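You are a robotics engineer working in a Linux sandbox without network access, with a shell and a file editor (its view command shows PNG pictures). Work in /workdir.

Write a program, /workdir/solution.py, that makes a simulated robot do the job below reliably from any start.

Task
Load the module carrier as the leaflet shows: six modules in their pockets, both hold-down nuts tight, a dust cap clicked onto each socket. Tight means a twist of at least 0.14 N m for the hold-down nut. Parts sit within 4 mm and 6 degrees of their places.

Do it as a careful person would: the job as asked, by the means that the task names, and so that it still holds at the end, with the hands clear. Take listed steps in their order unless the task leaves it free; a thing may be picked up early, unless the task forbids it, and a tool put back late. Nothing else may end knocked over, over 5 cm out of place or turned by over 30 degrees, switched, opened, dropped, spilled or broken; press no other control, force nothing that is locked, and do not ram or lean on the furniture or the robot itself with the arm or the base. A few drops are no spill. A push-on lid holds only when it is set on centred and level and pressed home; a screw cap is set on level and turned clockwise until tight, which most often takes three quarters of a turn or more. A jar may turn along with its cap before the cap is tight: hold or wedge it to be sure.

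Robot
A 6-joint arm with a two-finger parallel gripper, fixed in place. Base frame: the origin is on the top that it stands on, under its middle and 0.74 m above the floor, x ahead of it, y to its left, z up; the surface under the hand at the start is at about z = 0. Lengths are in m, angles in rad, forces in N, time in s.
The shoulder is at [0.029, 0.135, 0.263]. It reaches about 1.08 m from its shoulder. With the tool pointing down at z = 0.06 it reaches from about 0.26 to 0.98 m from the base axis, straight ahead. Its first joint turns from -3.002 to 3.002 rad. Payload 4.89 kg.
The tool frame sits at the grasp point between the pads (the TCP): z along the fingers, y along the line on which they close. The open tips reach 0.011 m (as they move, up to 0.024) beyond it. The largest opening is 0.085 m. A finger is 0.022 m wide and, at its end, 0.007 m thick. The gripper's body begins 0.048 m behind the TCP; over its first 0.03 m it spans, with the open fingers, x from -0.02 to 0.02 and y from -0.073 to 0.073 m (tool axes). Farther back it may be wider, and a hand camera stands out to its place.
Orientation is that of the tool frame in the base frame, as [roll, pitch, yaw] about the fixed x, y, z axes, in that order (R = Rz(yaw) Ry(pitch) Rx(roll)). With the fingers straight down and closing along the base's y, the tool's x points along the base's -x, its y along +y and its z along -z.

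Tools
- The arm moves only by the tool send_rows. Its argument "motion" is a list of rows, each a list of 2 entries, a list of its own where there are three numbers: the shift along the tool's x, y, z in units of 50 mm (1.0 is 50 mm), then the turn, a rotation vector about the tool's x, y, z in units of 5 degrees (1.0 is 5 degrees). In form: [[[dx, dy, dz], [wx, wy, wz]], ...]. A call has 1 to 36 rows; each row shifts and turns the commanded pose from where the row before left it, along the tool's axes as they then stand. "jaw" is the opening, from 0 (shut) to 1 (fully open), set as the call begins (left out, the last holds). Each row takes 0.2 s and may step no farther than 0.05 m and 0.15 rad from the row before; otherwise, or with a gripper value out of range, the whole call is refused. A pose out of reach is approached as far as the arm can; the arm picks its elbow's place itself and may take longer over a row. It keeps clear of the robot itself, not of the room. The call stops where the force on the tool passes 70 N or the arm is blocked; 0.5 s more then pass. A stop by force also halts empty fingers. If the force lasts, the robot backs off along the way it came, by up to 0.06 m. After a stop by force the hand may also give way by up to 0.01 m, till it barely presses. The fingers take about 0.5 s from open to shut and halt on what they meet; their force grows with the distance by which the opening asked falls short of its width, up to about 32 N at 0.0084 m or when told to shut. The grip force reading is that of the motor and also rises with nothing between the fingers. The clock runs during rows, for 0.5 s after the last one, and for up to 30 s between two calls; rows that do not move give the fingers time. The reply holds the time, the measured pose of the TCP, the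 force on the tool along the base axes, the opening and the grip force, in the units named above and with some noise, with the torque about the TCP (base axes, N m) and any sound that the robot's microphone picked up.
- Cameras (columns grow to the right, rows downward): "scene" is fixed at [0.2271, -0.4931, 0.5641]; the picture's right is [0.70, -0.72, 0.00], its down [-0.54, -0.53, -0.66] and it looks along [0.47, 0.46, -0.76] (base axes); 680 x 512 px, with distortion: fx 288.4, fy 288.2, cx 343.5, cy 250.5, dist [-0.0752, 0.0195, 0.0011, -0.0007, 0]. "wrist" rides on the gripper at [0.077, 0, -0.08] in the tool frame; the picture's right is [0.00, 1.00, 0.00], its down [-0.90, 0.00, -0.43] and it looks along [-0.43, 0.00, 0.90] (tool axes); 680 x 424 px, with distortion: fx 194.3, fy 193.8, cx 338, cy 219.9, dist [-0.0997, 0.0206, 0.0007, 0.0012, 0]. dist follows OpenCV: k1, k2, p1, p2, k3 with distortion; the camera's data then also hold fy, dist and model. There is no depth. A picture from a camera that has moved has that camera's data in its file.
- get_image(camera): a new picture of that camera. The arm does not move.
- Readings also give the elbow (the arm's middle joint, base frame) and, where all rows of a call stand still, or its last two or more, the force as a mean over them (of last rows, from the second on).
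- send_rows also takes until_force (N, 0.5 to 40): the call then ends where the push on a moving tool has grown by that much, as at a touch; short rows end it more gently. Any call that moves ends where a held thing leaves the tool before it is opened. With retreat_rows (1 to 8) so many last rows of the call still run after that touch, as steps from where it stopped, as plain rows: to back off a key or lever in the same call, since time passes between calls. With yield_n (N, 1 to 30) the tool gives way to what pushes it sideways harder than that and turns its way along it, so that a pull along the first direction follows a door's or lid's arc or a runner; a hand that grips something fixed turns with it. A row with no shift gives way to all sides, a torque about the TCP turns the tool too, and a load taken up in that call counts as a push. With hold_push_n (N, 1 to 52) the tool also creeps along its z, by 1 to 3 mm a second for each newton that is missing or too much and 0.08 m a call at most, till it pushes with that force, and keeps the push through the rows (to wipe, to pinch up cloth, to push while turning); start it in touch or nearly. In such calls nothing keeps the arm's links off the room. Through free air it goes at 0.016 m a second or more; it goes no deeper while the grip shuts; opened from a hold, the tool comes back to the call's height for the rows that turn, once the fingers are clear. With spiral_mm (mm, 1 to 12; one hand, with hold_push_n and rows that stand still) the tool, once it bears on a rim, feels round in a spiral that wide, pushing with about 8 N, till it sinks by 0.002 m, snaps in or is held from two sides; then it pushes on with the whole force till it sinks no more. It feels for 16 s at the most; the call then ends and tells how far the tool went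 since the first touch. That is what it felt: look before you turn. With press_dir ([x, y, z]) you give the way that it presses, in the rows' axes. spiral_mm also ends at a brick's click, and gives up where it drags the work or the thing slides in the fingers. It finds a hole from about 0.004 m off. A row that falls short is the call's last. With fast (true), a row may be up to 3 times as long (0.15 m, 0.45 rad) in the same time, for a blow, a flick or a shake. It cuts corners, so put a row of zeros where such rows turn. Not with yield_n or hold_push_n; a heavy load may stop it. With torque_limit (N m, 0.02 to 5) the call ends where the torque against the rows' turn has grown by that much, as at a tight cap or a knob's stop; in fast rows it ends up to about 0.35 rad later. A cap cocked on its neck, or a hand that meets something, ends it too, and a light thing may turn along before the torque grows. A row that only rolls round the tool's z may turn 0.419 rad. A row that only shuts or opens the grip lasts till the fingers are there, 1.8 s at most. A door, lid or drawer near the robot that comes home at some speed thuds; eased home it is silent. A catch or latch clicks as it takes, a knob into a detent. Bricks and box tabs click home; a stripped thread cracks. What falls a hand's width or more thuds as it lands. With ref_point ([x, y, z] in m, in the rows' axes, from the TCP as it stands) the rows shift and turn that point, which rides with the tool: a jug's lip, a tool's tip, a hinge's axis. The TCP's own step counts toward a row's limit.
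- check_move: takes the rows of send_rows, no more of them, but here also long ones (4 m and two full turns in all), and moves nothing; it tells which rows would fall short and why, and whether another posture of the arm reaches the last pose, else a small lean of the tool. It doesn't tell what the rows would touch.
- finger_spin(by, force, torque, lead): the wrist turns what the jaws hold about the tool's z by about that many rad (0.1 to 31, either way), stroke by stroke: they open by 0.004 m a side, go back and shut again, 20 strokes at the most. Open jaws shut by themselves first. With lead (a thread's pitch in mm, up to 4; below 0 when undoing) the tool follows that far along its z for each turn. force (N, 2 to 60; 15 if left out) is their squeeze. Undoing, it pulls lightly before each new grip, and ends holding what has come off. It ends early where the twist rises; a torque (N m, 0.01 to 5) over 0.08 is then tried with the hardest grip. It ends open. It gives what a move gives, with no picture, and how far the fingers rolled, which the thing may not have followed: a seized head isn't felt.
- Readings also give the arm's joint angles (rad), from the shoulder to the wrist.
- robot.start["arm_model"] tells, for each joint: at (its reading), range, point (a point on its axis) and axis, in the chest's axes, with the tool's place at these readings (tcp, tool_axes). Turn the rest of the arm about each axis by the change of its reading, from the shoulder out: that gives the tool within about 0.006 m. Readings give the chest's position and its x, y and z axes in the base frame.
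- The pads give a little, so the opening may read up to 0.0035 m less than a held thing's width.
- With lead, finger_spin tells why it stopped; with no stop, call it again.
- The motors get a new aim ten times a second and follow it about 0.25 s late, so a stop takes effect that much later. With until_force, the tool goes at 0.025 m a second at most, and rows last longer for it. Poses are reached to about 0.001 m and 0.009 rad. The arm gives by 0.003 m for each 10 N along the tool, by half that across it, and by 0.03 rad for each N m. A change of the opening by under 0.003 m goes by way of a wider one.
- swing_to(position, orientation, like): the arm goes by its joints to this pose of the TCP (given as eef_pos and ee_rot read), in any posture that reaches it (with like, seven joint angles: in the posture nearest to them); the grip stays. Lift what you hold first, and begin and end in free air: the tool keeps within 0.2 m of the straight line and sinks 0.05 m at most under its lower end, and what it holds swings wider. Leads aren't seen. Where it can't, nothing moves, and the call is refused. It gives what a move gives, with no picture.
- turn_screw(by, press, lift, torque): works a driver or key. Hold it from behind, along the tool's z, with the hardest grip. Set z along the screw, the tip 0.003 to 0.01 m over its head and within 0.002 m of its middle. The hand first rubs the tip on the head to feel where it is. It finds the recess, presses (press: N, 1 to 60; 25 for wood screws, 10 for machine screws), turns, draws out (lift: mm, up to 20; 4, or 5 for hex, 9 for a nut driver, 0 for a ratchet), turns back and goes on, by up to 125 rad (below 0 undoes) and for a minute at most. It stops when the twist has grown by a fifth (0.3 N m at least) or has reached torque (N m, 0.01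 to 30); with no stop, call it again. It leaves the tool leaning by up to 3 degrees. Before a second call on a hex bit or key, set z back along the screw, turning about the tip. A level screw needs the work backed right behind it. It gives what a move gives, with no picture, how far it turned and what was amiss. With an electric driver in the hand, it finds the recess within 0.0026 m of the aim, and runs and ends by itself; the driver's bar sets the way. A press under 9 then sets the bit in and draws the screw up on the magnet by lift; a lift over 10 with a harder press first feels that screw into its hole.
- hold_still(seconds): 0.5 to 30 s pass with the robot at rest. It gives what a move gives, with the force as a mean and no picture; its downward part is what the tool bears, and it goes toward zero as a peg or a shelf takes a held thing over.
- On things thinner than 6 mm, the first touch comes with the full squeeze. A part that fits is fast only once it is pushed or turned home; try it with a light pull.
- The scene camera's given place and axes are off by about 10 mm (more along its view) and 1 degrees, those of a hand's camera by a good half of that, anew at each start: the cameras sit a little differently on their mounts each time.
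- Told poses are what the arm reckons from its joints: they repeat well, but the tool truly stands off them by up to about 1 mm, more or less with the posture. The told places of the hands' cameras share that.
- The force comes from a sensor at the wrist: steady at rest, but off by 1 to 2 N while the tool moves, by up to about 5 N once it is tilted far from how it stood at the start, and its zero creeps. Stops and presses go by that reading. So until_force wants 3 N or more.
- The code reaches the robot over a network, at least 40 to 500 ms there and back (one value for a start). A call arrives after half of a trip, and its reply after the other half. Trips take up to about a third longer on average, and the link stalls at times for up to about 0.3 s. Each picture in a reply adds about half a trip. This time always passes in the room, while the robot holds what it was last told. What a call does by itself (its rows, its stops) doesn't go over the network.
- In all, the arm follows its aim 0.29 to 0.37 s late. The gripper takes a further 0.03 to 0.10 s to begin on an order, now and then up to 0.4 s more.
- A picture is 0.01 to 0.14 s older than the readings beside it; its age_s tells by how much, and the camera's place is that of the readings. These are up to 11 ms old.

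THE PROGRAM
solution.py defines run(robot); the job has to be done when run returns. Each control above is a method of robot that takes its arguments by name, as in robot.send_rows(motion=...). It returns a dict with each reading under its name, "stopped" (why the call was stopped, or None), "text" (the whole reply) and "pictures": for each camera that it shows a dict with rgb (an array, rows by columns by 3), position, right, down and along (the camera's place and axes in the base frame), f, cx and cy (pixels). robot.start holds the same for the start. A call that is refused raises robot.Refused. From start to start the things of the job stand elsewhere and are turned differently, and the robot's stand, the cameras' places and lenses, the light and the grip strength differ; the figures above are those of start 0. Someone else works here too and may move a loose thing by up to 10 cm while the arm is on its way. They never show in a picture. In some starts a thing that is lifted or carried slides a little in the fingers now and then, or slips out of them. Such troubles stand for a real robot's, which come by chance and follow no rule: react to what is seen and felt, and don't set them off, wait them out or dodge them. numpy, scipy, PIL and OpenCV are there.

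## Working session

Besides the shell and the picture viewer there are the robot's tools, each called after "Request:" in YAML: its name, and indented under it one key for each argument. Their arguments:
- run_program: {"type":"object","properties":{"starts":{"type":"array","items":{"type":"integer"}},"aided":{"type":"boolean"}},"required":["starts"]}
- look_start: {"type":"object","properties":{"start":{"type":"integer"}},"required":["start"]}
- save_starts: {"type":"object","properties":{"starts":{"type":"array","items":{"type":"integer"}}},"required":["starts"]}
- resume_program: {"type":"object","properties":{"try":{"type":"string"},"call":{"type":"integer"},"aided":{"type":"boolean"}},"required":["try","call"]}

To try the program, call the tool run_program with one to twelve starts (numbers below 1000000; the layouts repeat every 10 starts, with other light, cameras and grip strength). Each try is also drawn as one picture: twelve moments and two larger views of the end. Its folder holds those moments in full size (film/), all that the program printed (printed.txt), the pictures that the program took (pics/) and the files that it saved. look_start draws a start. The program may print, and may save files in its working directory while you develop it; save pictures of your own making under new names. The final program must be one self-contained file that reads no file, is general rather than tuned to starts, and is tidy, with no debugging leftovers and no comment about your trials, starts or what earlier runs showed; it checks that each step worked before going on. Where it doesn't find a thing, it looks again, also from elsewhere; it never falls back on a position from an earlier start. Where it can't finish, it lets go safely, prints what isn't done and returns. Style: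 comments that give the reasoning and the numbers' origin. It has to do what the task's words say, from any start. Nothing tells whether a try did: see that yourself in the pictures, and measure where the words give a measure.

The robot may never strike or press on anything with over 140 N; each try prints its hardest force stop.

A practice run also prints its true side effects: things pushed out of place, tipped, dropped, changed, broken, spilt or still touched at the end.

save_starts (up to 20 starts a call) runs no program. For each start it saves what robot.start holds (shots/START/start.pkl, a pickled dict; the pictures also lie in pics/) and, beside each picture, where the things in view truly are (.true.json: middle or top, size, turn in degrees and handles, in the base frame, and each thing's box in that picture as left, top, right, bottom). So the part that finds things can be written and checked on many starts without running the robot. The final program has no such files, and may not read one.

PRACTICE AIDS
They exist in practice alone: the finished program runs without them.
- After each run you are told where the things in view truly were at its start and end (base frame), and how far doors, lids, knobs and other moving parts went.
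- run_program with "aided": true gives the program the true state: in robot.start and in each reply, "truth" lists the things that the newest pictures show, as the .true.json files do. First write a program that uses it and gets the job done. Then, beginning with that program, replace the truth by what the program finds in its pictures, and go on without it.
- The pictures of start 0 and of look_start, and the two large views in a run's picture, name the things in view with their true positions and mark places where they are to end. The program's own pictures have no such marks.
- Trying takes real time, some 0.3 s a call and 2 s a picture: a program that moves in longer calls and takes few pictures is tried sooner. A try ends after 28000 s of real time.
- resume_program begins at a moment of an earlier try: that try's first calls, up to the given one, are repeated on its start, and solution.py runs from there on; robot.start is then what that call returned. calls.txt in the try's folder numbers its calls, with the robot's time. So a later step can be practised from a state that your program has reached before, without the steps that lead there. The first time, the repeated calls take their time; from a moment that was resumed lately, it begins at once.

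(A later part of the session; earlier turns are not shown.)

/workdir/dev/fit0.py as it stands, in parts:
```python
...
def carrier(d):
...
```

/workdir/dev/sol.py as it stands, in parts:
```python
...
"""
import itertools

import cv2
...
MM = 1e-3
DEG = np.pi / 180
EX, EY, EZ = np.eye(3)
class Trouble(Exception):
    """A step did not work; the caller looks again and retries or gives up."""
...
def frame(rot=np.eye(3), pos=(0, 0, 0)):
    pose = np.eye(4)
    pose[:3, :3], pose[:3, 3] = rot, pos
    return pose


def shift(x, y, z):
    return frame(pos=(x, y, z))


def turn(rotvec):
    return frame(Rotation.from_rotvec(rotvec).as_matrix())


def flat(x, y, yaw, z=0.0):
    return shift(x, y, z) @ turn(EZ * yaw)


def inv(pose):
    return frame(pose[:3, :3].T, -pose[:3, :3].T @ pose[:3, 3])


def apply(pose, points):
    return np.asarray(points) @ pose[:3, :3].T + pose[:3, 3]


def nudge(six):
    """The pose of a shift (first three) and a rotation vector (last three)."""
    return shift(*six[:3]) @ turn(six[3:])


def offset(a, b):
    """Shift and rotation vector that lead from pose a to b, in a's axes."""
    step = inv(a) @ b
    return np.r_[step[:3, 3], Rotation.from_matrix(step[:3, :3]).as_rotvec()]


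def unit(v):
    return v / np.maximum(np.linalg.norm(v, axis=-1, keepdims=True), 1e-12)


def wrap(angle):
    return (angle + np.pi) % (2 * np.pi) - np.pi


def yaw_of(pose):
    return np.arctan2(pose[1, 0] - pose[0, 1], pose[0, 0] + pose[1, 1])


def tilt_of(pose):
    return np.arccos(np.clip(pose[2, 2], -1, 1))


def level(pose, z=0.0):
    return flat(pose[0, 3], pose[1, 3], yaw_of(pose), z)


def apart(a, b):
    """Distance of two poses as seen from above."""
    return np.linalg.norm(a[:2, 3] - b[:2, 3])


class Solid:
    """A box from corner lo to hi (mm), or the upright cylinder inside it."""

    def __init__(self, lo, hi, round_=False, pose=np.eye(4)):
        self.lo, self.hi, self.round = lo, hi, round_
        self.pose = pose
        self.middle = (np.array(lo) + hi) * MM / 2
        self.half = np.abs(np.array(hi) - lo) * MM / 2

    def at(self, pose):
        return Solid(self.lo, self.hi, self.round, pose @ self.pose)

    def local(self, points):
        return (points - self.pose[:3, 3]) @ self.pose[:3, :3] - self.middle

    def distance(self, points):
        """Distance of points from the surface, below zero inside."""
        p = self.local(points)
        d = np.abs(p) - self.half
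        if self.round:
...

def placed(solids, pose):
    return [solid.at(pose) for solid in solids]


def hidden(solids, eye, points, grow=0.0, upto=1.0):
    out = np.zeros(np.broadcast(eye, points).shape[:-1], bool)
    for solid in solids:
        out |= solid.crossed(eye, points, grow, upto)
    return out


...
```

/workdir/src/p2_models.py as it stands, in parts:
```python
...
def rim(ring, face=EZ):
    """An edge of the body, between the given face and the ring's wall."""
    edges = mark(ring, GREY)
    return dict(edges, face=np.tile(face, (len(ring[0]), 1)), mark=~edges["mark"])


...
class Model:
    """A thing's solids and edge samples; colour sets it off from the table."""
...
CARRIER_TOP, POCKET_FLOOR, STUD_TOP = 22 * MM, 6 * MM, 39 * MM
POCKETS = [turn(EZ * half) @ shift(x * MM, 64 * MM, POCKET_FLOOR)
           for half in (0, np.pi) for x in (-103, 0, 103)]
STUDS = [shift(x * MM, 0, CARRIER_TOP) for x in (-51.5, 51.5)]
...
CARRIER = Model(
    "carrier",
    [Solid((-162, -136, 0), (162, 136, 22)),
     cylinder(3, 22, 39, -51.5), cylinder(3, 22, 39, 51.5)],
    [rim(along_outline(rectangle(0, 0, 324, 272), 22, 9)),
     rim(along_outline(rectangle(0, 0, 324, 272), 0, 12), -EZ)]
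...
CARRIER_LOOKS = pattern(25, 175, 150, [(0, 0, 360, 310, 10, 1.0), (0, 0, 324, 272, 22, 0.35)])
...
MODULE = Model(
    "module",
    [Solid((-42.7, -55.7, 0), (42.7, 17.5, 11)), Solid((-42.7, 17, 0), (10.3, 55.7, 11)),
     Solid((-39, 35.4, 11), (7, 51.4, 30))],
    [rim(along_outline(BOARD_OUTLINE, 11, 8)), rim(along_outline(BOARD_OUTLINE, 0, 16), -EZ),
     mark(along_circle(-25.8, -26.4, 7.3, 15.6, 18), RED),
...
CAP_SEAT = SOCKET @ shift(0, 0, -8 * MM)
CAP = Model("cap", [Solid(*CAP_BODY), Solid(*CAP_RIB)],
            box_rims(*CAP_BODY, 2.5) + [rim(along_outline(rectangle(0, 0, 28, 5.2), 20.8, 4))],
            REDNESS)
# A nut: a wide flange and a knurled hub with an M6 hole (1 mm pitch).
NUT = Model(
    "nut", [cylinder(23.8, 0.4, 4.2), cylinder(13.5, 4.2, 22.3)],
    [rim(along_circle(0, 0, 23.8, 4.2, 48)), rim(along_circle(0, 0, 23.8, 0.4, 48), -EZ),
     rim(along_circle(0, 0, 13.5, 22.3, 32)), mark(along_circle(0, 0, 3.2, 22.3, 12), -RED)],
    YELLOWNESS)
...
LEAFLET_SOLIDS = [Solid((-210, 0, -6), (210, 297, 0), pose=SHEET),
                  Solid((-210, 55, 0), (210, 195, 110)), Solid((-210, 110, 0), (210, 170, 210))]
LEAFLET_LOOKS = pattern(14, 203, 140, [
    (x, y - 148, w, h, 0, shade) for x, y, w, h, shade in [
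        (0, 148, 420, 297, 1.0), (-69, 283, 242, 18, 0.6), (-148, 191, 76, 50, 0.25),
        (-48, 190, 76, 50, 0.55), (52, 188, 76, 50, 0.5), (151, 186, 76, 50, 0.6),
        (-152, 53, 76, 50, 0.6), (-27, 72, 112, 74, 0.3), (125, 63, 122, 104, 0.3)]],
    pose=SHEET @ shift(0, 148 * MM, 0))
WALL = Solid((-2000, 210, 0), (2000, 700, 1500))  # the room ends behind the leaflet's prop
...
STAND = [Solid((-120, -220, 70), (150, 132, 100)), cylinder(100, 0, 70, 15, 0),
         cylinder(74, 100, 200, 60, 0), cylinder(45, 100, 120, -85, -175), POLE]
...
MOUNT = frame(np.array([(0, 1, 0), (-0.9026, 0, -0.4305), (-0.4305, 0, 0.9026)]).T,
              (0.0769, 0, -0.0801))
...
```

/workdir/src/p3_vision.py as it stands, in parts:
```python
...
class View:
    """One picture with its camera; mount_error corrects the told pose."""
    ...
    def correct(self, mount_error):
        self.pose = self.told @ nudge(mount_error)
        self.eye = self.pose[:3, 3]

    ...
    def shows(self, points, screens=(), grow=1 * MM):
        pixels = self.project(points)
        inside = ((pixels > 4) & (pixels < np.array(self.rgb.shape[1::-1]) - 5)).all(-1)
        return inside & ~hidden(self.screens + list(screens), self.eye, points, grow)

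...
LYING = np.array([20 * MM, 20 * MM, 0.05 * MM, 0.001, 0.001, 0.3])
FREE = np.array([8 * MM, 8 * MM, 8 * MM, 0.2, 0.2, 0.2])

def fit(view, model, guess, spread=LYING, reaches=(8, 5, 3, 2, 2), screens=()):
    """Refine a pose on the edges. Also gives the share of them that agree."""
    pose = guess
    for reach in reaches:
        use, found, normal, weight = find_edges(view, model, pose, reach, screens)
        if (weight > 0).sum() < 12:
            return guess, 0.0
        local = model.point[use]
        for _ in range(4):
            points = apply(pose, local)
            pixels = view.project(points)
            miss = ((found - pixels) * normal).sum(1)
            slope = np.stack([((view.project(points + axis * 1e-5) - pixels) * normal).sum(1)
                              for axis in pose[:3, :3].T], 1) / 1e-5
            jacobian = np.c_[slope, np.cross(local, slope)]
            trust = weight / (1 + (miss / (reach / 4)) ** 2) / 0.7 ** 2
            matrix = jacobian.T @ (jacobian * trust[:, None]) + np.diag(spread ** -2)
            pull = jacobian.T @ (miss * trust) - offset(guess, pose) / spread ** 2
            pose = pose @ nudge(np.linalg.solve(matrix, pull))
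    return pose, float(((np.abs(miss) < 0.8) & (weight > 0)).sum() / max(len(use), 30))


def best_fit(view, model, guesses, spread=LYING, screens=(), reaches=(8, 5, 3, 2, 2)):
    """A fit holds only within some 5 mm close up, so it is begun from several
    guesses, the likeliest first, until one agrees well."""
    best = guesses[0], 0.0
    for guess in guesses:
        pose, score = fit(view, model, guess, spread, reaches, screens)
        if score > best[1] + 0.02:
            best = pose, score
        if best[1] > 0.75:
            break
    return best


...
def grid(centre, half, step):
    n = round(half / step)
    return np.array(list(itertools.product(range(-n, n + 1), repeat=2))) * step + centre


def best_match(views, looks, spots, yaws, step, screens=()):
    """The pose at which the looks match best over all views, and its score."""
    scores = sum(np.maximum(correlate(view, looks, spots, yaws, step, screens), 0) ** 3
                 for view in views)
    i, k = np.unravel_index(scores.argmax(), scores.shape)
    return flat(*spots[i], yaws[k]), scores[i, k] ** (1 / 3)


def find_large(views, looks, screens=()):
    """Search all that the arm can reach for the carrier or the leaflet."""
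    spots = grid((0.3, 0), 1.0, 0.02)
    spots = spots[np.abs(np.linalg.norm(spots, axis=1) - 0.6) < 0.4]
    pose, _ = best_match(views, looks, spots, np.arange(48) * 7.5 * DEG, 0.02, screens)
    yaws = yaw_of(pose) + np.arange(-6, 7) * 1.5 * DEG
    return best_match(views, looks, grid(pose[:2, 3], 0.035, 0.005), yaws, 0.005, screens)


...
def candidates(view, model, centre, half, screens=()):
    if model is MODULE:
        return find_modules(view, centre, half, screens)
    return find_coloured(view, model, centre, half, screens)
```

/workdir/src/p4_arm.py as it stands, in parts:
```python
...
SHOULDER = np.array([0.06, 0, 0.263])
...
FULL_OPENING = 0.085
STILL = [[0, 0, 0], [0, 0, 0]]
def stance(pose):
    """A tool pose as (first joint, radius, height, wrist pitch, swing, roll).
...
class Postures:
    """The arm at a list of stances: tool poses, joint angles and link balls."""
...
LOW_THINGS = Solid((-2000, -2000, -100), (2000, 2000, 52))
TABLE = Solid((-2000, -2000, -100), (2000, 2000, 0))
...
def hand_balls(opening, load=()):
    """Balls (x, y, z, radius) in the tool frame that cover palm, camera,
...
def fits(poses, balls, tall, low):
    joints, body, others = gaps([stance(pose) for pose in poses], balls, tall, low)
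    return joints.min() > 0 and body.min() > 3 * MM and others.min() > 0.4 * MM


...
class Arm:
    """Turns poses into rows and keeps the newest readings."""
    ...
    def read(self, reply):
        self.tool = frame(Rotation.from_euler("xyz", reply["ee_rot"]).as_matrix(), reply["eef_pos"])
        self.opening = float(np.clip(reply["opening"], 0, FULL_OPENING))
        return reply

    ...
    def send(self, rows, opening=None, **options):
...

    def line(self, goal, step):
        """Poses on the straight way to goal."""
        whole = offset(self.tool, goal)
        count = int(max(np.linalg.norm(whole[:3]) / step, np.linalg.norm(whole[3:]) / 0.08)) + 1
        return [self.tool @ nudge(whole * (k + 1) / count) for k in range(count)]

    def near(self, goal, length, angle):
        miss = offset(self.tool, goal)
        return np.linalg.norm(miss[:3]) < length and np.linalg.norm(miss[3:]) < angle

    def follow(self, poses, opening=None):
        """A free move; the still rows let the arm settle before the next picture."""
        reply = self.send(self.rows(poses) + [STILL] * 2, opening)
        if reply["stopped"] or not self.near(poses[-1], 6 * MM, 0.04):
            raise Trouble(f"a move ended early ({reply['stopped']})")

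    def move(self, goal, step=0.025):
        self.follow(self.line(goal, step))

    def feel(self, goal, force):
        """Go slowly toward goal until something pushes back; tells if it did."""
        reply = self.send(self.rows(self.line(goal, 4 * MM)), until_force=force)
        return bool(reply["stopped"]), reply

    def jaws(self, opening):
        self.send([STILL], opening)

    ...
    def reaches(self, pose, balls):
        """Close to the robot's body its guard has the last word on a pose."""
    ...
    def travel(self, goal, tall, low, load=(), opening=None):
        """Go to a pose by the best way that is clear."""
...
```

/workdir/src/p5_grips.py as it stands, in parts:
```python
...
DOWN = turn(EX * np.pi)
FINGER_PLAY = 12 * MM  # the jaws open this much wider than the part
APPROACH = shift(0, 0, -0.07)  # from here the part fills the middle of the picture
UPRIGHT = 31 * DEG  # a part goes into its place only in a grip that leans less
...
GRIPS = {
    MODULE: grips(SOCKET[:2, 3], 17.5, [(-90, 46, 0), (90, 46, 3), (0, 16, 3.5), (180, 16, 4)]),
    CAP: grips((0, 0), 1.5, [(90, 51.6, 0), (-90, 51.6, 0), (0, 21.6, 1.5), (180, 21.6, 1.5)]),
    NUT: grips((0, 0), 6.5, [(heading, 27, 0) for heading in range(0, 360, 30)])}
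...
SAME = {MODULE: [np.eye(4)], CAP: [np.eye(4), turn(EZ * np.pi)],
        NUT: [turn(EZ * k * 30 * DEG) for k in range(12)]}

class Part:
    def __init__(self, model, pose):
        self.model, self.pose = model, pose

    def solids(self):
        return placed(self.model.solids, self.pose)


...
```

```bash
cd /workdir; grep -n -i "twist\|rolled" runs/004_start10/printed.txt | cut -c1-700; python3 - <<'E'
p='src/p1_geometry.py'; s=open(p).read()
s=s.replace('''    """A box from corner lo to hi (mm), or the upright cylinder inside it."""

    def __init__(self, lo, hi, round_=False, pose=np.eye(4)):
        self.lo, self.hi, self.round = lo, hi, round_
        self.pose = pose
        self.middle = (np.array(lo) + hi) * MM / 2
        self.half = np.abs(np.array(hi) - lo) * MM / 2

    def at(self, pose):
        return Solid(self.lo, self.hi, self.round, pose @ self.pose)
''','''    """A box from corner lo to hi (mm), or the upright cylinder inside it."""

    def __init__(self, lo, hi, round_=False, pose=np.eye(4)):
        self.lo, self.hi = np.minimum(lo, hi), np.maximum(lo, hi)
        self.round, self.pose = round_, pose
        self.middle, self.half = (self.lo + self.hi) * MM / 2, (self.hi - self.lo) * MM / 2

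    def at(self, pose, grow=0):
        return Solid(self.lo - grow, self.hi + grow, self.round, pose @ self.pose)
''')
s=s.replace('''def placed(solids, pose):
    return [solid.at(pose) for solid in solids]
''','''def placed(solids, pose, grow=0):
    return [solid.at(pose, grow) for solid in solids]
''')
open(p,'w').write(s)
p='src/p3_vision.py'; s=open(p).read()
s=s.replace('''def fit(view, model, guess, spread=LYING, reaches=(8, 5, 3, 2, 2), screens=()):
    """Refine a pose on the edges. Also gives the share of them that agree."""
    pose = guess
    for reach in reaches:
''','''def fit(view, model, guess, spread=LYING, screens=(), doubt=5 * MM):
    """Refine a pose on the edges. Also gives the share of them that agree."""
    pose = guess
    widest = max(3, doubt * view.focal[0] / np.linalg.norm(view.eye - guess[:3, 3]))
    for reach in (widest, widest, 0.4 * widest + 1.8, 3, 2, 2):
''')
s=s.replace('''spread=LYING, screens=(), reaches=(8, 5, 3, 2, 2)):''','''spread=LYING, screens=(), doubt=5 * MM):''')
s=s.replace("fit(view, model, guess, spread, reaches, screens)","fit(view, model, guess, spread, screens, doubt)")
s=s.replace('''def find_large(views, looks, screens=()):
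    """Search all that the arm can reach for the carrier or the leaflet."""
    spots = grid((0.3, 0), 1.0, 0.02)
    spots = spots[np.abs(np.linalg.norm(spots, axis=1) - 0.6) < 0.4]
    pose, _ = best_match(views, looks, spots, np.arange(48) * 7.5 * DEG, 0.02, screens)
    yaws = yaw_of(pose) + np.arange(-6, 7) * 1.5 * DEG
    return best_match(views, looks, grid(pose[:2, 3], 0.035, 0.005), yaws, 0.005, screens)
''','''def find_near(views, looks, guess):
    yaws = yaw_of(guess) + np.arange(-6, 7) * 1.5 * DEG
    return best_match(views, looks, grid(guess[:2, 3], 0.04, 0.005), yaws, 0.005)


def find_large(views, looks, centre, radius):
    """Search a disc of the table for the carrier or the leaflet."""
    spots = grid(centre, radius, 0.02)
    spots = spots[(np.linalg.norm(spots - centre, axis=1) < radius)
                  & (np.linalg.norm(spots, axis=1) > 0.25)]
    pose, _ = best_match(views, looks, spots, np.arange(48) * 7.5 * DEG, 0.02)
    return find_near(views, looks, pose)
''')
open(p,'w').write(s)
p='src/p5_grips.py'; s=open(p).read()
s=s[:s.index('class Part:')]
open(p,'w').write(s.rstrip()+'\n\n')
E
cat > src/p6_scene.py <<'E'

# ------------------------------------------------------- what is where

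FOUND = 0.42  # true things agree on half of their edges or more, false ones on under a third


class Part:
    def __init__(self, model, pose):
        self.model, self.pose = model, pose


class Place:
    """Where a part belongs. seat is its pose there in the carrier's frame, or
    for a cap in that of the module under it; mouth is how far above the seat
    the part first meets the rim."""

    def __init__(self, name, model, seat, mouth, under=None):
        self.name, self.model, self.seat, self.mouth, self.under = name, model, seat, mouth, under
        self.filled = False

    def pose(self, carrier):
        return (self.under.pose(carrier) if self.under else carrier) @ self.seat


def round_about(pose, length, angle=0.0):
    """A pose and its neighbours on the table, as guesses for a fit."""
    return [pose @ flat(x * length, y * length, k * angle)
            for k in ((0, 1, -1) if angle else (0,))
            for x, y in itertools.product((0, 1, -1), repeat=2)]


def in_line(view, a, b):
    """How far part b's middle is from the line of sight through that of a."""
    a, b = (apply(part.pose, 11 * MM * EZ) - view.eye for part in (a, b))
    return np.linalg.norm(np.cross(unit(a), b))


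class Scene:
    """Finds the things of the job and keeps track of them."""

    def __init__(self, robot, arm):
        self.robot, self.arm = robot, arm
        self.mount_error = np.zeros(6)
        self.carrier = None
        self.leaflet = []
        # Until the leaflet is found it could stand anywhere, 0.265 m high.
        self.tall = [Solid((-2000, -2000, 0), (2000, 2000, 265))]
        self.places, self.loose = [], []
        self.table = []  # spots that are known to be on the table

    def loaded(self, but=None):
        return [Part(place.model, place.pose(self.carrier))
                for place in self.places if place.filled and place is not but]

    def screens(self, but=None):
        return self.leaflet + [solid for part in self.loaded(but)
                               for solid in placed(part.model.solids, part.pose)]

    def low(self, near=None, but=None):
        """Solids of the carrier and the parts; loose ones with 2 mm to spare."""
        if self.carrier is None:
            return []
        solids = placed(CARRIER.solids, self.carrier)
        for parts, grow in ((self.loaded(), 0), (self.loose, 2)):
            solids += [solid for part in parts if part is not but
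                       for solid in placed(part.model.solids, part.pose, grow)]
        return [s for s in solids if near is None or s.distance(near[:3, 3]) < 0.2]

    def picture(self):
        view = View(self.robot.get_image(camera="wrist")["pictures"]["wrist"],
                    self.arm.opening, self.mount_error)
        self.arm.tool = view.tool  # moves then start from the very pose that was measured from
        return view

    def overview(self):
        return View(self.robot.get_image(camera="scene")["pictures"]["scene"])

    def look_at(self, spot, distance, roll=None):
        """A picture of a spot (x, y) from a clear pose, with the wrist rolled about so."""
        roll = stance(self.arm.tool)[5] if roll is None else roll
        balls, aim = hand_balls(FULL_OPENING), np.r_[spot, 0.01]
        options = []
        for lean, heading in itertools.product((0, 20, 40, 55, -20), range(0, 360, 20)):
            pose = (flat(*spot, heading * DEG, 0.01) @ DOWN @ turn(EY * lean * DEG)
                    @ shift(0, 0, -distance))
            options.append((abs(lean) / 15 + abs(stance(pose)[5] - roll), pose))
        for _, pose in sorted(options, key=lambda option: option[0]):
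            if (fits([pose], balls, self.tall, [LOW_THINGS])
                    and not hidden(STAND + self.leaflet, apply(pose, MOUNT[:3, 3]), aim)
                    and self.arm.reaches(pose, balls)):
                self.arm.travel(pose, self.tall, self.low(), opening=FULL_OPENING)
                return self.picture()
        raise Trouble("no clear pose to look from")

    def find_carrier(self):
        """The first, rough find. Gives the pictures that were used."""
        arm = self.arm
        arm.move(shift(0, 0, max(0, 0.31 - arm.tool[2, 3])) @ arm.tool)
        home = stance(arm.tool)
        for sweep, roll in ((0, 0), (0.4, 1.5), (-0.4, -1.5), (0, 2.8)):
            if roll:
                arm.travel(Postures([np.r_[home[0] + sweep, home[1:5], roll]]).tools[0], self.tall, [])
            views = [self.overview(), self.picture()]
            guess, _ = find_large(views, CARRIER_LOOKS, (0.15, 0), 0.85)
            try:
                views.append(self.look_at(guess[:2, 3], 0.3))
            except Trouble:
                continue
            guess, _ = find_near(views[-1:], CARRIER_LOOKS, guess)
            self.carrier, score = best_fit(views[-1], CARRIER, round_about(guess, 6 * MM), FREE)
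            if score > FOUND:
                self.carrier = level(self.carrier)
                return views
        self.carrier = None
        raise Trouble("the carrier was not found")

    def find_leaflet(self, views):
        """The leaflet stands near the carrier; look round until two searches agree."""
        roll, before = stance(self.arm.tool)[5], None
        for turns in (1, 0.5, 1.5, 0.25):
            views.append(self.look_at(self.carrier[:2, 3], 0.3, wrap(roll + turns * np.pi)))
            pose, score = find_large(views, LEAFLET_LOOKS, self.carrier[:2, 3], 0.55)
            if score > 0.55 or (score > 0.3 and before is not None and apart(before, pose) < 0.04):
                return pose
            before = pose
        raise Trouble("the leaflet was not found")

    def stand_leaflet(self, pose):
        self.leaflet = placed(LEAFLET_SOLIDS, pose)
        self.tall = self.leaflet + [WALL.at(pose)]

    def calibrate(self):
        """Four views of the carrier, a quarter turn apart, show how the camera really sits."""
        for _ in range(3):
            views = [self.look_at(self.carrier[:2, 3], 0.16, roll) for roll in (-2.3, -0.8, 0.8, 2.3)]
            steps = [offset(self.carrier, find_near([view], CARRIER_LOOKS, self.carrier)[0])
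                     for view in views]
            self.mount_error, carrier = calibrate(views, self.carrier @ nudge(np.mean(steps, 0)),
                                                  self.leaflet)
            checks = [fit(view, CARRIER, carrier, screens=self.leaflet) for view in views]
            if all(score > 0.55 and apart(pose, carrier) < 1 * MM for pose, score in checks):
                self.carrier = carrier
                return views
            # Most likely the carrier was moved between the pictures.
            self.mount_error = np.zeros(6)
            self.carrier, _ = find_large(views[-1:], CARRIER_LOOKS, self.carrier[:2, 3], 0.15)
        raise Trouble("the hand camera could not be calibrated")

    def get_bearings(self):
        views = self.find_carrier()
        leaflet = self.find_leaflet(views)
        self.stand_leaflet(leaflet)
        views = views[2:] + self.calibrate()
        for view in views:
            view.correct(self.mount_error)
        closer, score = find_near(views, LEAFLET_LOOKS, leaflet)
        self.stand_leaflet(closer if score > 0.35 else leaflet)

        # The leaflet fills the far row first, or the left one as seen by its reader.
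        if np.cos(yaw_of(self.carrier) - yaw_of(leaflet) - 45 * DEG) < 0:
            self.carrier = self.carrier @ turn(EZ * np.pi)
        pockets = [Place(f"module {k + 1}", MODULE, pose, CARRIER_TOP - POCKET_FLOOR)
                   for k, pose in enumerate(POCKETS)]
        self.places = (
            pockets
            + [Place(f"nut {k + 1}", NUT, stud @ shift(0, 0, NUT_START), STUD_TOP - CARRIER_TOP - NUT_START)
               for k, stud in enumerate(STUDS)]
            + [Place(f"cap {k + 1}", CAP, CAP_SEAT, 8 * MM, pocket) for k, pocket in enumerate(pockets)])
        self.table = list(apply(self.carrier, CARRIER.hull)[:, :2])
        for view in views[-4:]:
            self.notice(view, self.carrier[:2, 3], 0.45)

    def measure(self, view, model, guess):
        """Fit a loose part: flat on the table, or else lying on something."""
        pose, score = best_fit(view, model, round_about(guess, 4 * MM)[:5], screens=self.leaflet)
        if model is NUT:
            pose = shift(*pose[:3, 3])
        return level(pose), score

    def detect(self, view, centre, half):
        found = []
        for model in (MODULE, NUT, CAP):
            for guess in candidates(view, model, centre, half, self.leaflet):
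                known = [part for part in found + self.loaded() if part.model is model]
                if all(in_line(view, Part(model, guess), part) > 0.6 * model.radius for part in known):
                    pose, score = self.measure(view, model, guess)
                    if score > FOUND:
                        found.append(Part(model, pose))
        return found

    def plain(self, view, spots):
        """Which spots (x, y) the view shows near and steeply enough to find a part there."""
        points = np.c_[np.reshape(spots, (-1, 2)), np.full(np.size(spots) // 2, 0.01)]
        corners = points[:, None] + np.c_[grid((0, 0), 0.035, 0.035), np.zeros(9)]
        distance = np.linalg.norm(points - view.eye, axis=1)
        return view.shows(corners, self.leaflet).all(1) & (distance < min(0.5, 1.7 * view.eye[2]))

    def notice(self, view, centre, half):
        """Bring the list of loose parts up to date with a hand picture."""
        fresh = [part for part in self.detect(view, centre, half + 0.05)
                 if np.linalg.norm(part.pose[:3, 3] - view.eye) < 0.6]
        self.table += [part.pose[:2, 3] for part in fresh]
        self.loose = fresh + [
            old for old in self.loose
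            if all(apart(old.pose, new.pose) > old.model.radius for new in fresh if new.model is old.model)
            and not (np.abs(old.pose[:2, 3] - centre).max() < half and self.plain(view, old.pose[:2, 3])[0])]

    def lacking(self):
        """The kinds of part of which fewer are known than are still needed."""
        return [model for model in (MODULE, NUT, CAP)
                if sum(part.model is model for part in self.loose)
                < sum(place.model is model and not place.filled for place in self.places)]

    def survey(self):
        """Look where the scene camera hints at parts, then at the rest of the
        table round the carrier, until all parts are known."""
        if not self.lacking():
            return
        middle = self.carrier[:2, 3]
        hints = [part for part in self.detect(self.overview(), middle, 0.75)
                 if all(apart(part.pose, other.pose) > 0.04 for other in self.loose)]
        cells = sorted(grid(middle, 0.6, 0.06), key=lambda cell: np.linalg.norm(cell - middle))
        cells = [cell for cell in cells if np.linalg.norm(cell - middle) < 0.6 and all(
            solid.distance(np.r_[cell, 0.05]) > 0.02 for solid in STAND + self.tall)]
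        spots = np.array([part.pose[:2, 3] for part in hints] + cells)
        while self.lacking() and len(spots):
            # The hand stays within 0.45 m of the carrier, well off the side walls.
            aim = middle + (spots[0] - middle) * min(1, 0.45 / (np.linalg.norm(spots[0] - middle) + MM))
            spots = spots[1:]
            try:
                view = self.look_at(aim, 0.22)
            except Trouble:
                continue
            self.notice(view, aim, 0.4)
            spots = spots[~self.plain(view, spots)]

    def track_carrier(self, view, screens):
        """The carrier is loose, so it is measured anew for each part."""
        pose, score = best_fit(view, CARRIER, round_about(self.carrier, 6 * MM), screens=screens)
        if score < FOUND:
            raise Trouble("the carrier is not where it was")
        self.carrier = level(pose)

    def aim(self, view, place, screens):
        """The pose of a place, measured in this picture."""
        self.track_carrier(view, self.screens() + screens)
        if place.under:
            pose, score = best_fit(view, MODULE, round_about(place.under.pose(self.carrier), 2 * MM),
                                   screens=self.screens(but=place.under) + screens)
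            if score < FOUND:
                raise Trouble(f"{place.under.name} does not show")
            place.under.seat = inv(self.carrier) @ pose
        return place.pose(self.carrier)

E
cat > src/p7_job.py <<'E'

# ----------------------------------------------------------------- the job

CARRY_HEIGHT = 0.066  # just clear of the loaded carrier, so that a slip is a short fall
TWIST = 0.2  # N m: the 0.14 that is asked, and a margin for the wrist sensor


class Held:
    """A part in the fingers; pose is in the tool frame."""

    def __init__(self, part, grip, pose):
        self.model, self.grip, self.pose, self.origin = part.model, grip, pose, part.pose

    def points(self):
        return apply(self.pose, self.model.point[::4])


class Job:
    def __init__(self, robot):
        self.robot = robot
        self.arm = Arm(robot)
        self.scene = Scene(robot, self.arm)
        self.held = None

    # Choosing a part and a grip

    def can_take(self, part, grip, but=None):
        tool, balls = part.pose @ grip.tool, hand_balls(grip.width + FINGER_PLAY)
        poses = [tool @ shift(0, 0, -back) for back in (0, 0.015, 0.04, 0.07)]
        low = self.scene.low(part.pose, but or part) + placed(part.model.solids, part.pose) + [TABLE]
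        return fits(poses, balls, self.scene.tall, low) and self.arm.reaches(tool, balls)

    def can_put(self, goal, grip, but=None):
        tool, balls = goal @ grip.tool, hand_balls(grip.width + FINGER_PLAY)
        poses = [shift(0, 0, rise) @ tool for rise in (0, 0.015, CARRY_HEIGHT - goal[2, 3])]
        low = self.scene.low(goal, but) + [TABLE]
        return (fits(poses + [tool @ APPROACH], balls, self.scene.tall, low)
                and self.arm.reaches(tool, balls))

    def endings(self, place):
        """(cost, grip, turn) for the ways to put a part in its place, best first.
        The camera sees most when it stands over the carrier."""
        seat, found = place.pose(self.scene.carrier), []
        for grip in GRIPS[place.model]:
            if abs(grip.lean) < UPRIGHT:
                tools = [(seat @ same @ grip.tool, same) for same in SAME[place.model]]
                options = [(grip.cost + 20 * apart(tool @ MOUNT, self.scene.carrier)
                            + 0.1 * abs(stance(tool)[5]), grip, same) for tool, same in tools]
                found += sorted(options, key=lambda option: option[0])[:4]
        return sorted(found, key=lambda option: option[0])

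    def free_spots(self, part):
        """Clear spots on the table within easy reach, the nearest first."""
        scene = self.scene
        outline = cv2.convexHull(np.float32(scene.table))
        spots = grid(scene.carrier[:2, 3], 0.6, 0.02)
        spots = spots[np.abs(np.linalg.norm(spots - SHOULDER[:2], axis=1) - 0.58) < 0.24]
        for solid in scene.low(but=part) + scene.tall + STAND:
            spots = spots[solid.distance(np.c_[spots, 0 * spots[:, 0] + 0.01]) > part.model.radius + 0.02]
        spots = [spot for spot in spots if cv2.pointPolygonTest(outline, tuple(spot), True) > -0.01]
        return sorted(spots, key=lambda spot: np.linalg.norm(spot - part.pose[:2, 3]))

    def parking(self, part, grip, next_grips):
        """A pose on the table at which the part can go from this grip to one of the next."""
        for spot in self.free_spots(part)[:40:4]:
            for yaw in (0, 1, -1, 2, -2, 3, -3, 4, -4, 5, -5, 6):
                goal = flat(*spot, yaw_of(part.pose) + yaw * 30 * DEG)
                if self.can_put(goal, grip, part) and any(
                        self.can_take(Part(part.model, goal), other, part) for other in next_grips):
                    return goal
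        return None

    def plan(self, parts, place):
        """The easiest (part, grip, turn, parking pose). A part goes straight to
        its place if one grip suits both ends, and else by way of the table."""
        seat = place.pose(self.scene.carrier)
        endings = self.endings(place)
        can_put = functools.cache(lambda k: self.can_put(seat @ endings[k][2], endings[k][1]))
        can_take = functools.cache(self.can_take)
        options = []
        for part in parts:
            ways = [(cost, grip, k) for k, (cost, grip, _) in enumerate(endings)]
            ways += [(endings[0][0] + 8 + grip.cost, grip, None) for grip in GRIPS[part.model]]
            for cost, grip, k in ways:
                # The grip that the hand already stands over keeps a lead.
                ready = self.arm.near(part.pose @ grip.tool @ APPROACH, 0.02, 0.2)
                options.append((cost + apart(part.pose, seat) - 1.5 * ready, part, grip, k))
        for _, part, grip, k in sorted(options, key=lambda option: option[0]):
            if k is not None:
                if can_put(k) and can_take(part, grip):
                    return part, grip, endings[k][2], None
            elif can_take(part, grip):
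                good = itertools.islice(filter(can_put, range(len(endings))), 4)
                goal = self.parking(part, grip, [endings[k][1] for k in good])
                if goal is not None:
                    return part, grip, None, goal
        return None

    # Picking up

    def go(self, pose, opening=None):
        load = self.held.points() if self.held else ()
        self.arm.travel(pose, self.scene.tall, self.scene.low(), load, opening)

    def approach(self, place):
        """Stand over a part that a fresh picture shows where it was expected."""
        scene, looked_at = self.scene, None
        for _ in range(10):
            if not any(part.model is place.model for part in scene.loose):
                scene.survey()
            parts = [part for part in scene.loose if part.model is place.model]
            if not parts:
                raise Trouble(f"no {place.model.name} was found")
            plan = self.plan(parts, place)
            if plan is None:
                raise Trouble(f"no {place.model.name} can be gripped")
            part, grip = plan[:2]
            above = part.pose @ grip.tool @ APPROACH
            if looked_at is grip.width and self.arm.near(above, 0.02, 0.2):
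                return plan
            self.go(above, grip.width + FINGER_PLAY)
            scene.notice(scene.picture(), part.pose[:2, 3], 0.16)
            looked_at = grip.width
        raise Trouble(f"the {place.model.name} does not stay put")

    def take(self, part, grip):
        arm, scene = self.arm, self.scene
        tool = part.pose @ grip.tool
        arm.move(tool @ shift(0, 0, -0.04))
        if arm.feel(tool, 7)[0]:
            raise Trouble(f"the fingers met something on the way to the {part.model.name}")
        arm.jaws(0)
        # The pads give, so the opening reads up to 3.5 mm under the width.
        if not -4.5 * MM < arm.opening - grip.width < 2.5 * MM:
            raise Trouble(f"the fingers missed the {part.model.name}")
        view = scene.picture()
        pose, score = best_fit(view, part.model, round_about(part.pose, 3 * MM), screens=scene.leaflet)
        if score < FOUND:
            raise Trouble(f"the {part.model.name} does not show between the fingers")
        if part.model is NUT:
            pose = flat(*pose[:2, 3], yaw_of(part.pose), pose[2, 3])
        scene.loose.remove(part)
        self.held = Held(part, grip, inv(arm.tool) @ pose)
        # Under the stand's plate there is room for a small lift only.
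        balls = hand_balls(grip.width, self.held.points())
        rises = [rise for rise in (CARRY_HEIGHT - pose[2, 3], 0.03)
                 if fits([shift(0, 0, rise) @ arm.tool], balls, scene.tall, [TABLE])]
        arm.move(shift(0, 0, max(rises + [0.012])) @ arm.tool, 0.015)

    # Putting down

    def check_hold(self, view):
        """Measure the part in the fingers. The pads fix it along their line and
        keep it square; it can only slide between them and sag about that line."""
        held, tool = self.held, self.arm.tool
        if self.arm.opening < held.grip.width - 5 * MM:
            raise Trouble(f"the {held.model.name} slipped out of the fingers")
        pose, pinch = tool @ held.pose, np.abs(held.pose[1, :3]).round()
        spread = np.r_[np.where(pinch, 0.5 * MM, 8 * MM), np.where(pinch, 0.2, 0.01)]
        guesses = [shift(0, 0, -slide * MM) @ tool @ turn(EY * sag * DEG) @ held.pose
                   for sag in (0, 8, -8, 16, -16) for slide in (0, 4, 8, 12)]
        seen, score = best_fit(view, held.model, guesses, spread, self.scene.leaflet)
        if score < FOUND:
            raise Trouble(f"the {held.model.name} does not show between the fingers")
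        # Depth is this fit's weak side, so small changes are not believed.
        change = offset(pose, seen)
        if np.linalg.norm(change[:3]) > 2.2 * MM or np.linalg.norm(change[3:]) > SAG[held.model]:
            held.pose = inv(tool) @ seen

    def hover(self, goal, mouth, aim):
        """Bring the held part to just above the mouth of a goal; aim measures the goal anew."""
        arm, held = self.arm, self.held
        self.go(shift(0, 0, CARRY_HEIGHT - goal[2, 3]) @ goal @ inv(held.pose))
        for _ in range(5):
            view = self.scene.picture()
            self.check_hold(view)
            goal = aim(view, placed(held.model.solids, arm.tool @ held.pose))
            above = shift(0, 0, mouth + 6 * MM) @ goal @ inv(held.pose)
            if arm.near(above, 2 * MM, 1.5 * DEG):
                return goal
            if not fits([above], hand_balls(arm.opening), self.scene.tall, self.scene.low(goal)):
                raise Trouble(f"the {held.model.name} hangs too crooked to be put in")
            # First across, then down, so that it stays clear of its neighbours.
            across = shift(0, 0, max(0, (arm.tool @ held.pose - goal)[2, 3] - mouth - 6 * MM)) @ above
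            arm.follow(arm.line(across, 0.02) + arm.line(above, 0.02, across))
        raise Trouble(f"the {held.model.name} does not hang still")

    def lower(self, goal, mouth):
        """Set the held part down by touch; tells how far above the goal it stopped."""
        arm, tool = self.arm, goal @ inv(self.held.pose)
        arm.move(shift(0, 0, mouth + 3 * MM) @ tool)
        arm.feel(shift(0, 0, -3 * MM) @ tool, 5)
        return arm.tool[2, 3] - tool[2, 3]

    def search(self):
        """Press lightly and feel round in a small spiral until the part sinks."""
        return self.arm.send([STILL] * 3, hold_push_n=10, spiral_mm=3,
                             press_dir=(-self.arm.tool[2, :3]).tolist())

    def let_go(self):
        width, self.held = self.held.grip.width, None
        self.arm.jaws(width + FINGER_PLAY)
        self.arm.move(self.arm.tool @ APPROACH, 0.015)

    def park(self, goal):
        self.hover(goal, 0.004, lambda view, screens: goal)
        self.lower(goal, 0.004)
        part = Part(self.held.model, goal)
        self.let_go()
        self.scene.loose.append(part)

    def put(self, place, same):
        scene = self.scene
        for _ in range(3):
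            goal = self.hover(place.pose(scene.carrier) @ same, place.mouth,
                              lambda view, screens: scene.aim(view, place, screens) @ same)
            short = self.lower(goal, place.mouth)
            if short > 3 * MM and place.model is not MODULE:
                self.search()
                short = (self.arm.tool @ self.held.pose - goal)[2, 3]
            if short < 3 * MM:
                return self.let_go()
            self.arm.move(shift(0, 0, place.mouth + 6 * MM - short) @ self.arm.tool, 0.01)
        raise Trouble(f"{place.name} does not go in")

    def confirm(self, view, place):
        """Whether the part shows in its place, and how it sits there."""
        scene = self.scene
        seat = place.pose(scene.carrier)
        pose, score = best_fit(view, place.model, [shift(0, 0, z * MM) @ seat for z in (0, 4, 8, -4)],
                               FREE, scene.screens(but=place))
        return score > FOUND, offset(seat, pose)

    def tighten(self, place):
        arm, scene = self.arm, self.scene
        seat = place.pose(scene.carrier)
        upright = [grip for grip in GRIPS[NUT] if grip.lean == 0]
        grip = min(upright, key=lambda grip: abs(stance(seat @ grip.tool)[5] + 0.5))
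        self.go(seat @ grip.tool @ APPROACH, grip.width + FINGER_PLAY)
        scene.track_carrier(scene.picture(), scene.screens())
        tool = place.pose(scene.carrier) @ grip.tool
        arm.move(tool @ shift(0, 0, -0.03))
        if arm.feel(tool, 7)[0]:
            raise Trouble("the fingers met something on the way to the nut")
        for _ in range(6):
            reply = arm.read(self.robot.finger_spin(by=20, force=15, torque=TWIST, lead=1.0))
            if reply["stopped"]:
                break
        arm.move(arm.tool @ APPROACH, 0.015)
        place.seat = shift(0, 0, -NUT_START) @ place.seat

    def fill(self, place):
        for _ in range(4):
            part, grip, same, parking = self.approach(place)
            self.take(part, grip)
            if parking is None:
                break
            self.park(parking)
        self.put(place, same)
        place.filled = True
        if place.model is NUT:
            self.tighten(place)
        self.confirm(self.scene.picture(), place)

    def do(self):
        self.scene.get_bearings()
        self.scene.survey()
        for place in self.scene.places:
            self.fill(place)


def run(robot):
    job = Job(robot)
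    try:
        job.do()
    except Trouble as trouble:
        print("Not done:", trouble)
E
python3 - <<'E'
p='src/p1_geometry.py'; s=open(p).read()
s=s.replace("import itertools\n","import functools\nimport itertools\n"); open(p,'w').write(s)
p='src/p2_models.py'; s=open(p).read()
s=s.replace("NUT = Model(","NUT_START = 7 * MM  # it drops onto its stud to this far above where it is tight\nNUT = Model("); open(p,'w').write(s)
p='src/p5_grips.py'; s=open(p).read()
s=s.rstrip()+"\n# The least sag in the fingers that a picture tells reliably.\nSAG = {MODULE: 1 * DEG, CAP: 4 * DEG, NUT: 3 * DEG}\n\n"; open(p,'w').write(s)
p='src/p4_arm.py'; s=open(p).read()
s=s.replace('''    def line(self, goal, step):
        """Poses on the straight way to goal."""
        whole = offset(self.tool, goal)
''','''    def line(self, goal, step, start=None):
        """Poses on the straight way to goal."""
        start = self.tool if start is None else start
        whole = offset(start, goal)
''').replace("return [self.tool @ nudge(whole","return [start @ nudge(whole"); open(p,'w').write(s)
E
cat > dev/dbg.py <<'E'


# ---- development tracing (not part of the final program)
import time, traceback
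np.set_printoptions(precision=1, suppress=True, linewidth=250)
class Spy:
    def __init__(s, r): s.r = r; s.start = r.start; s.Refused = r.Refused; s.truth = []; s.n = 0; s.clock = 0; s.pic = 0
    def __getattr__(s, k):
        f = getattr(s.r, k)
        def g(**kw):
            r = f(**kw); s.n += 1
            if 'truth' in r and k == 'get_image': s.truth = r['truth']
            if k == 'get_image': s.pic += 1
            s.clock = r.get('clock', s.clock)
            if k == 'finger_spin' or 'spiral_mm' in kw or 'hold_push_n' in kw: log('   ', k, ' | '.join(l for l in r['text'].split('\n') if not l.startswith(('chest', 'elbow', 'joint', 'clock', 'ee_rot'))))
            elif r.get('stopped') or r.get('heard'): log('   stop', str(r.get('stopped'))[:60], r.get('heard', ''), r.get('ft_force'))
            return r
        return g
LOG = open('log.txt', 'w')
def log(*a): print('%3d %4.0f p%d' % (SPY.n, SPY.clock, SPY.pic), *a, file=LOG, flush=True)
def P(p): return '(%.4f %.4f %.4f y%.1f t%.1f)' % (*p[:3, 3], yaw_of(p) / DEG, tilt_of(p) / DEG)
def O(o): return str(np.r_[o[:3] * 1e3, o[3:] / DEG])
MID = {'module': 0.015, 'cap': 0.0107, 'nut': 0.0113, 'carrier': 0.02}
def truth(model, pose):
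    key = {'module': 'control', 'cap': 'cap', 'nut': 'nut', 'carrier': 'carrier'}[model.name]
    c = apply(pose, EZ * MID[model.name]); T = [a for a in SPY.truth if key in a['name']]
    if not T: return ''
    a = min(T, key=lambda a: np.linalg.norm(c - a['centre'])); per = {'module': 360, 'nut': 1e-3}.get(model.name, 180)
    return 'err %s yaw %.1f truetilt %s' % ((c - a['centre']) * 1e3, (yaw_of(pose) / DEG - a['yaw'] + per / 2) % per - per / 2, a['tilt'])
def trace(cls, name, after):
    if not hasattr(cls, name): return
    f = getattr(cls, name)
    def g(self, *a, **k):
        t = time.process_time()
        try: r = f(self, *a, **k)
        except Trouble as e:
            if not getattr(e, 'seen', 0): log('!!', name, e); e.seen = 1
            raise
        m = after(self, r, *a, **k); t = time.process_time() - t
        if m is not None: log(name, m, '[%.1fs]' % t if t > 1.5 else '')
        return r
    setattr(cls, name, g)
def G(g): return 'w%.0f lean%.0f h%.0f' % (g.width * 1e3, g.lean / DEG, np.arctan2(-g.tool[0, 1], g.tool[1, 1]) / DEG)
SC = []
_bf = best_fit
def best_fit(*a, **k):
    r = _bf(*a, **k); SC.append(r); return r
trace(Scene, 'find_carrier', lambda s, r: P(s.carrier) + ' %.2f' % SC[-1][1])
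trace(Scene, 'find_leaflet', lambda s, r, v: P(r @ shift(0, .0965, 0)) + ' views %d' % len(v))
trace(Scene, 'stand_leaflet', lambda s, r, p: P(p @ shift(0, .0965, 0)))
trace(Scene, 'calibrate', lambda s, r: '%s %s %s' % (s.mount_error * 1e3, P(s.carrier), truth(CARRIER, s.carrier)))
trace(Scene, 'notice', lambda s, r, *a: ''.join(sorted(p.model.name[0] for p in s.loose)))
trace(Scene, 'survey', lambda s, r: ' '.join(p.model.name[0] + '(%.3f %.3f)' % tuple(p.pose[:2, 3]) for p in s.loose))
trace(Scene, 'track_carrier', lambda s, r, *a: P(s.carrier) + ' %.2f' % SC[-1][1])
trace(Scene, 'aim', lambda s, r, v, pl, sc: (P(r) + ' %.2f ' % SC[-1][1] + truth(MODULE, pl.under.pose(s.carrier))) if pl.under else None)
trace(Job, 'plan', lambda s, r, *a: 'none' if r is None else '%s %s %s %s %s' % (r[0].model.name, P(r[0].pose), G(r[1]), 'park ' + P(r[3]) if r[3] is not None else '', truth(r[0].model, r[0].pose)))
trace(Job, 'take', lambda s, r, p, g: 'held-nominal %s %.2f op %.4f' % (O(offset(inv(g.tool), s.held.pose)), SC[-1][1], s.arm.opening))
trace(Job, 'check_hold', lambda s, r, v: 'seen-held %s %.2f held-nominal %s %s' % (O(offset(s.arm.tool @ s.held.pose, SC[-1][0])), SC[-1][1], O(offset(inv(s.held.grip.tool), s.held.pose)), truth(s.held.model, s.arm.tool @ s.held.pose)))
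trace(Job, 'lower', lambda s, r, *a: 'short %.1f' % (r * 1e3))
trace(Job, 'confirm', lambda s, r, v, pl: '%s %s %s %.2f %s' % (pl.name, r if isinstance(r, (bool, np.bool_)) else r[0], O(offset(pl.pose(s.scene.carrier), SC[-1][0])), SC[-1][1], truth(pl.model, pl.pose(s.scene.carrier))))
trace(Job, 'fill', lambda s, r, pl: '======== ' + pl.name)
for _n in ('recover', 'drag', 'park', 'tighten', 'inspect'): trace(Job, _n, lambda s, r, *a: str(r))
trace(Arm, 'travel', lambda s, r, *a, **k: None)
_run = run
def run(robot):
    global SPY
    SPY = Spy(robot)
    try: _run(SPY)
    except Exception: log(traceback.format_exc()); print(traceback.format_exc()[-600:])
    log('end')
E
cat > dev/mk.sh <<'E'
#!/bin/bash
# mk.sh [dbg [extra]]
cd /workdir/src; cat p[0-9]*.py > /workdir/dev/sol.py; cp /workdir/dev/sol.py /workdir/solution.py
if [ -n "$1" ]; then cat /workdir/dev/dbg.py >> /workdir/solution.py; fi
if [ -n "$2" ]; then cat /workdir/dev/$2 >> /workdir/solution.py; fi
python3 -m pyflakes /workdir/dev/sol.py 2>/dev/null; python3 -c "import ast;ast.parse(open('/workdir/solution.py').read())"
E
dev/mk.sh dbg; cd dev; python3 -c "import sol"
```

```text
56:   >> clock: 123.1 | eef_pos: [0.589, -0.0716, 0.0567] | ee_rot: [3.14, -0.004, 0.11] | ft_force: [-0.5, 0.2, 0.7] | mean force: [-0.43, 0.06, 0.63] | wrist_torque: [-0.01, -0.08, 0.03] | opening: 0.0391 | finger_force: 0.0 | fingers rolled: 17.977 | strokes: 7
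58:   >> clock: 184.7 | eef_pos: [0.588, -0.0706, 0.0537] | ee_rot: [3.133, 0.0, 0.115] | ft_force: [-0.2, 0.0, 0.5] | mean force: [-0.25, 0.06, 0.35] | wrist_torque: [0.02, -0.07, 0.02] | opening: 0.038 | finger_force: 0.0 | fingers rolled: 15.708 | strokes: 6
60:   >> clock: 218.9 | eef_pos: [0.5876, -0.0702, 0.0533] | ee_rot: [-3.133, 0.016, 2.581] | ft_force: [0.0, 0.0, 0.4] | mean force: [-0.07, 0.02, 0.38] | wrist_torque: [0.03, -0.02, 0.01] | opening: 0.038 | finger_force: 0.2 | fingers rolled: 3.508 | strokes: 4 | stopped: the twist at the wrist rose to the torque asked for
```

Request:
run_program:
  starts: [0]
  aided: true

```text
start 0: the program ran to its end; ended at 273 s after 143 calls; force stops 0; side effects: ct nut0 is still touched; picture: runs/008_start0/film.png
truly, at the start (base frame, m): module carrier middle [0.553, -0.035, 0.02], turned -45.0 degrees; tested control module middle [0.354, -0.177, 0.015], turned 138.0 degrees; tested control module middle [0.248, 0.114, 0.015], turned 141.0 degrees; tested control module middle [0.442, 0.191, 0.015], turned -55.0 degrees; tested control module middle [0.417, 0.359, 0.015], turned 41.0 degrees; tested control module middle [0.726, -0.211, 0.015], turned 138.0 degrees; tested control module middle [0.976, -0.17, 0.015], turned -2.0 degrees; dust cap middle [0.878, -0.235, 0.011], turned -91.0 degrees; dust cap middle [0.777, -0.292, 0.011], turned -152.0 degrees; dust cap middle [0.911, -0.307, 0.011], turned -70.0 degrees; dust cap middle [0.444, -0.241, 0.011], turned 77.0 degrees; dust cap middle [0.865, -0.391, 0.011], turned 5.0 degrees; dust cap middle [0.487, -0.36, 0.011], turned -56.0 degrees; hold-down nut middle [0.593, -0.301, 0.011], turned -146.0 degrees; hold-down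 nut middle [0.713, -0.349, 0.011], turned 70.0 degrees; leaflet middle [0.728, 0.16, 0.133], turned -45.0 degrees
truly, at the end (base frame, m): module carrier middle [0.553, -0.035, 0.02], turned -45.0 degrees; tested control module middle [0.581, -0.153, 0.021], turned 135.0 degrees; tested control module middle [0.435, -0.008, 0.021], turned 135.0 degrees; tested control module middle [0.525, 0.083, 0.021], turned -45.0 degrees; tested control module middle [0.509, -0.081, 0.021], turned 135.0 degrees; tested control module middle [0.599, 0.01, 0.021], turned -45.0 degrees; tested control module middle [0.672, -0.062, 0.021], turned -45.0 degrees; dust cap middle [0.878, -0.235, 0.011], turned -91.0 degrees; dust cap middle [0.777, -0.292, 0.011], turned -152.0 degrees; dust cap middle [0.911, -0.307, 0.011], turned -70.0 degrees; dust cap middle [0.444, -0.241, 0.011], turned 77.0 degrees; dust cap middle [0.865, -0.391, 0.011], turned 5.0 degrees; dust cap middle [0.487, -0.36, 0.011], turned -56.0 degrees; hold-down nut middle [0.514, 0.003, 0.055], turned 75.0 degrees; hold-down nut middle [0.713, -0.349, 0.011], turned 70.0 degrees; leaflet middle [0.728, 0.16, 0.133], turned -45.0 degrees
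Not done: the nut does not hang still
```

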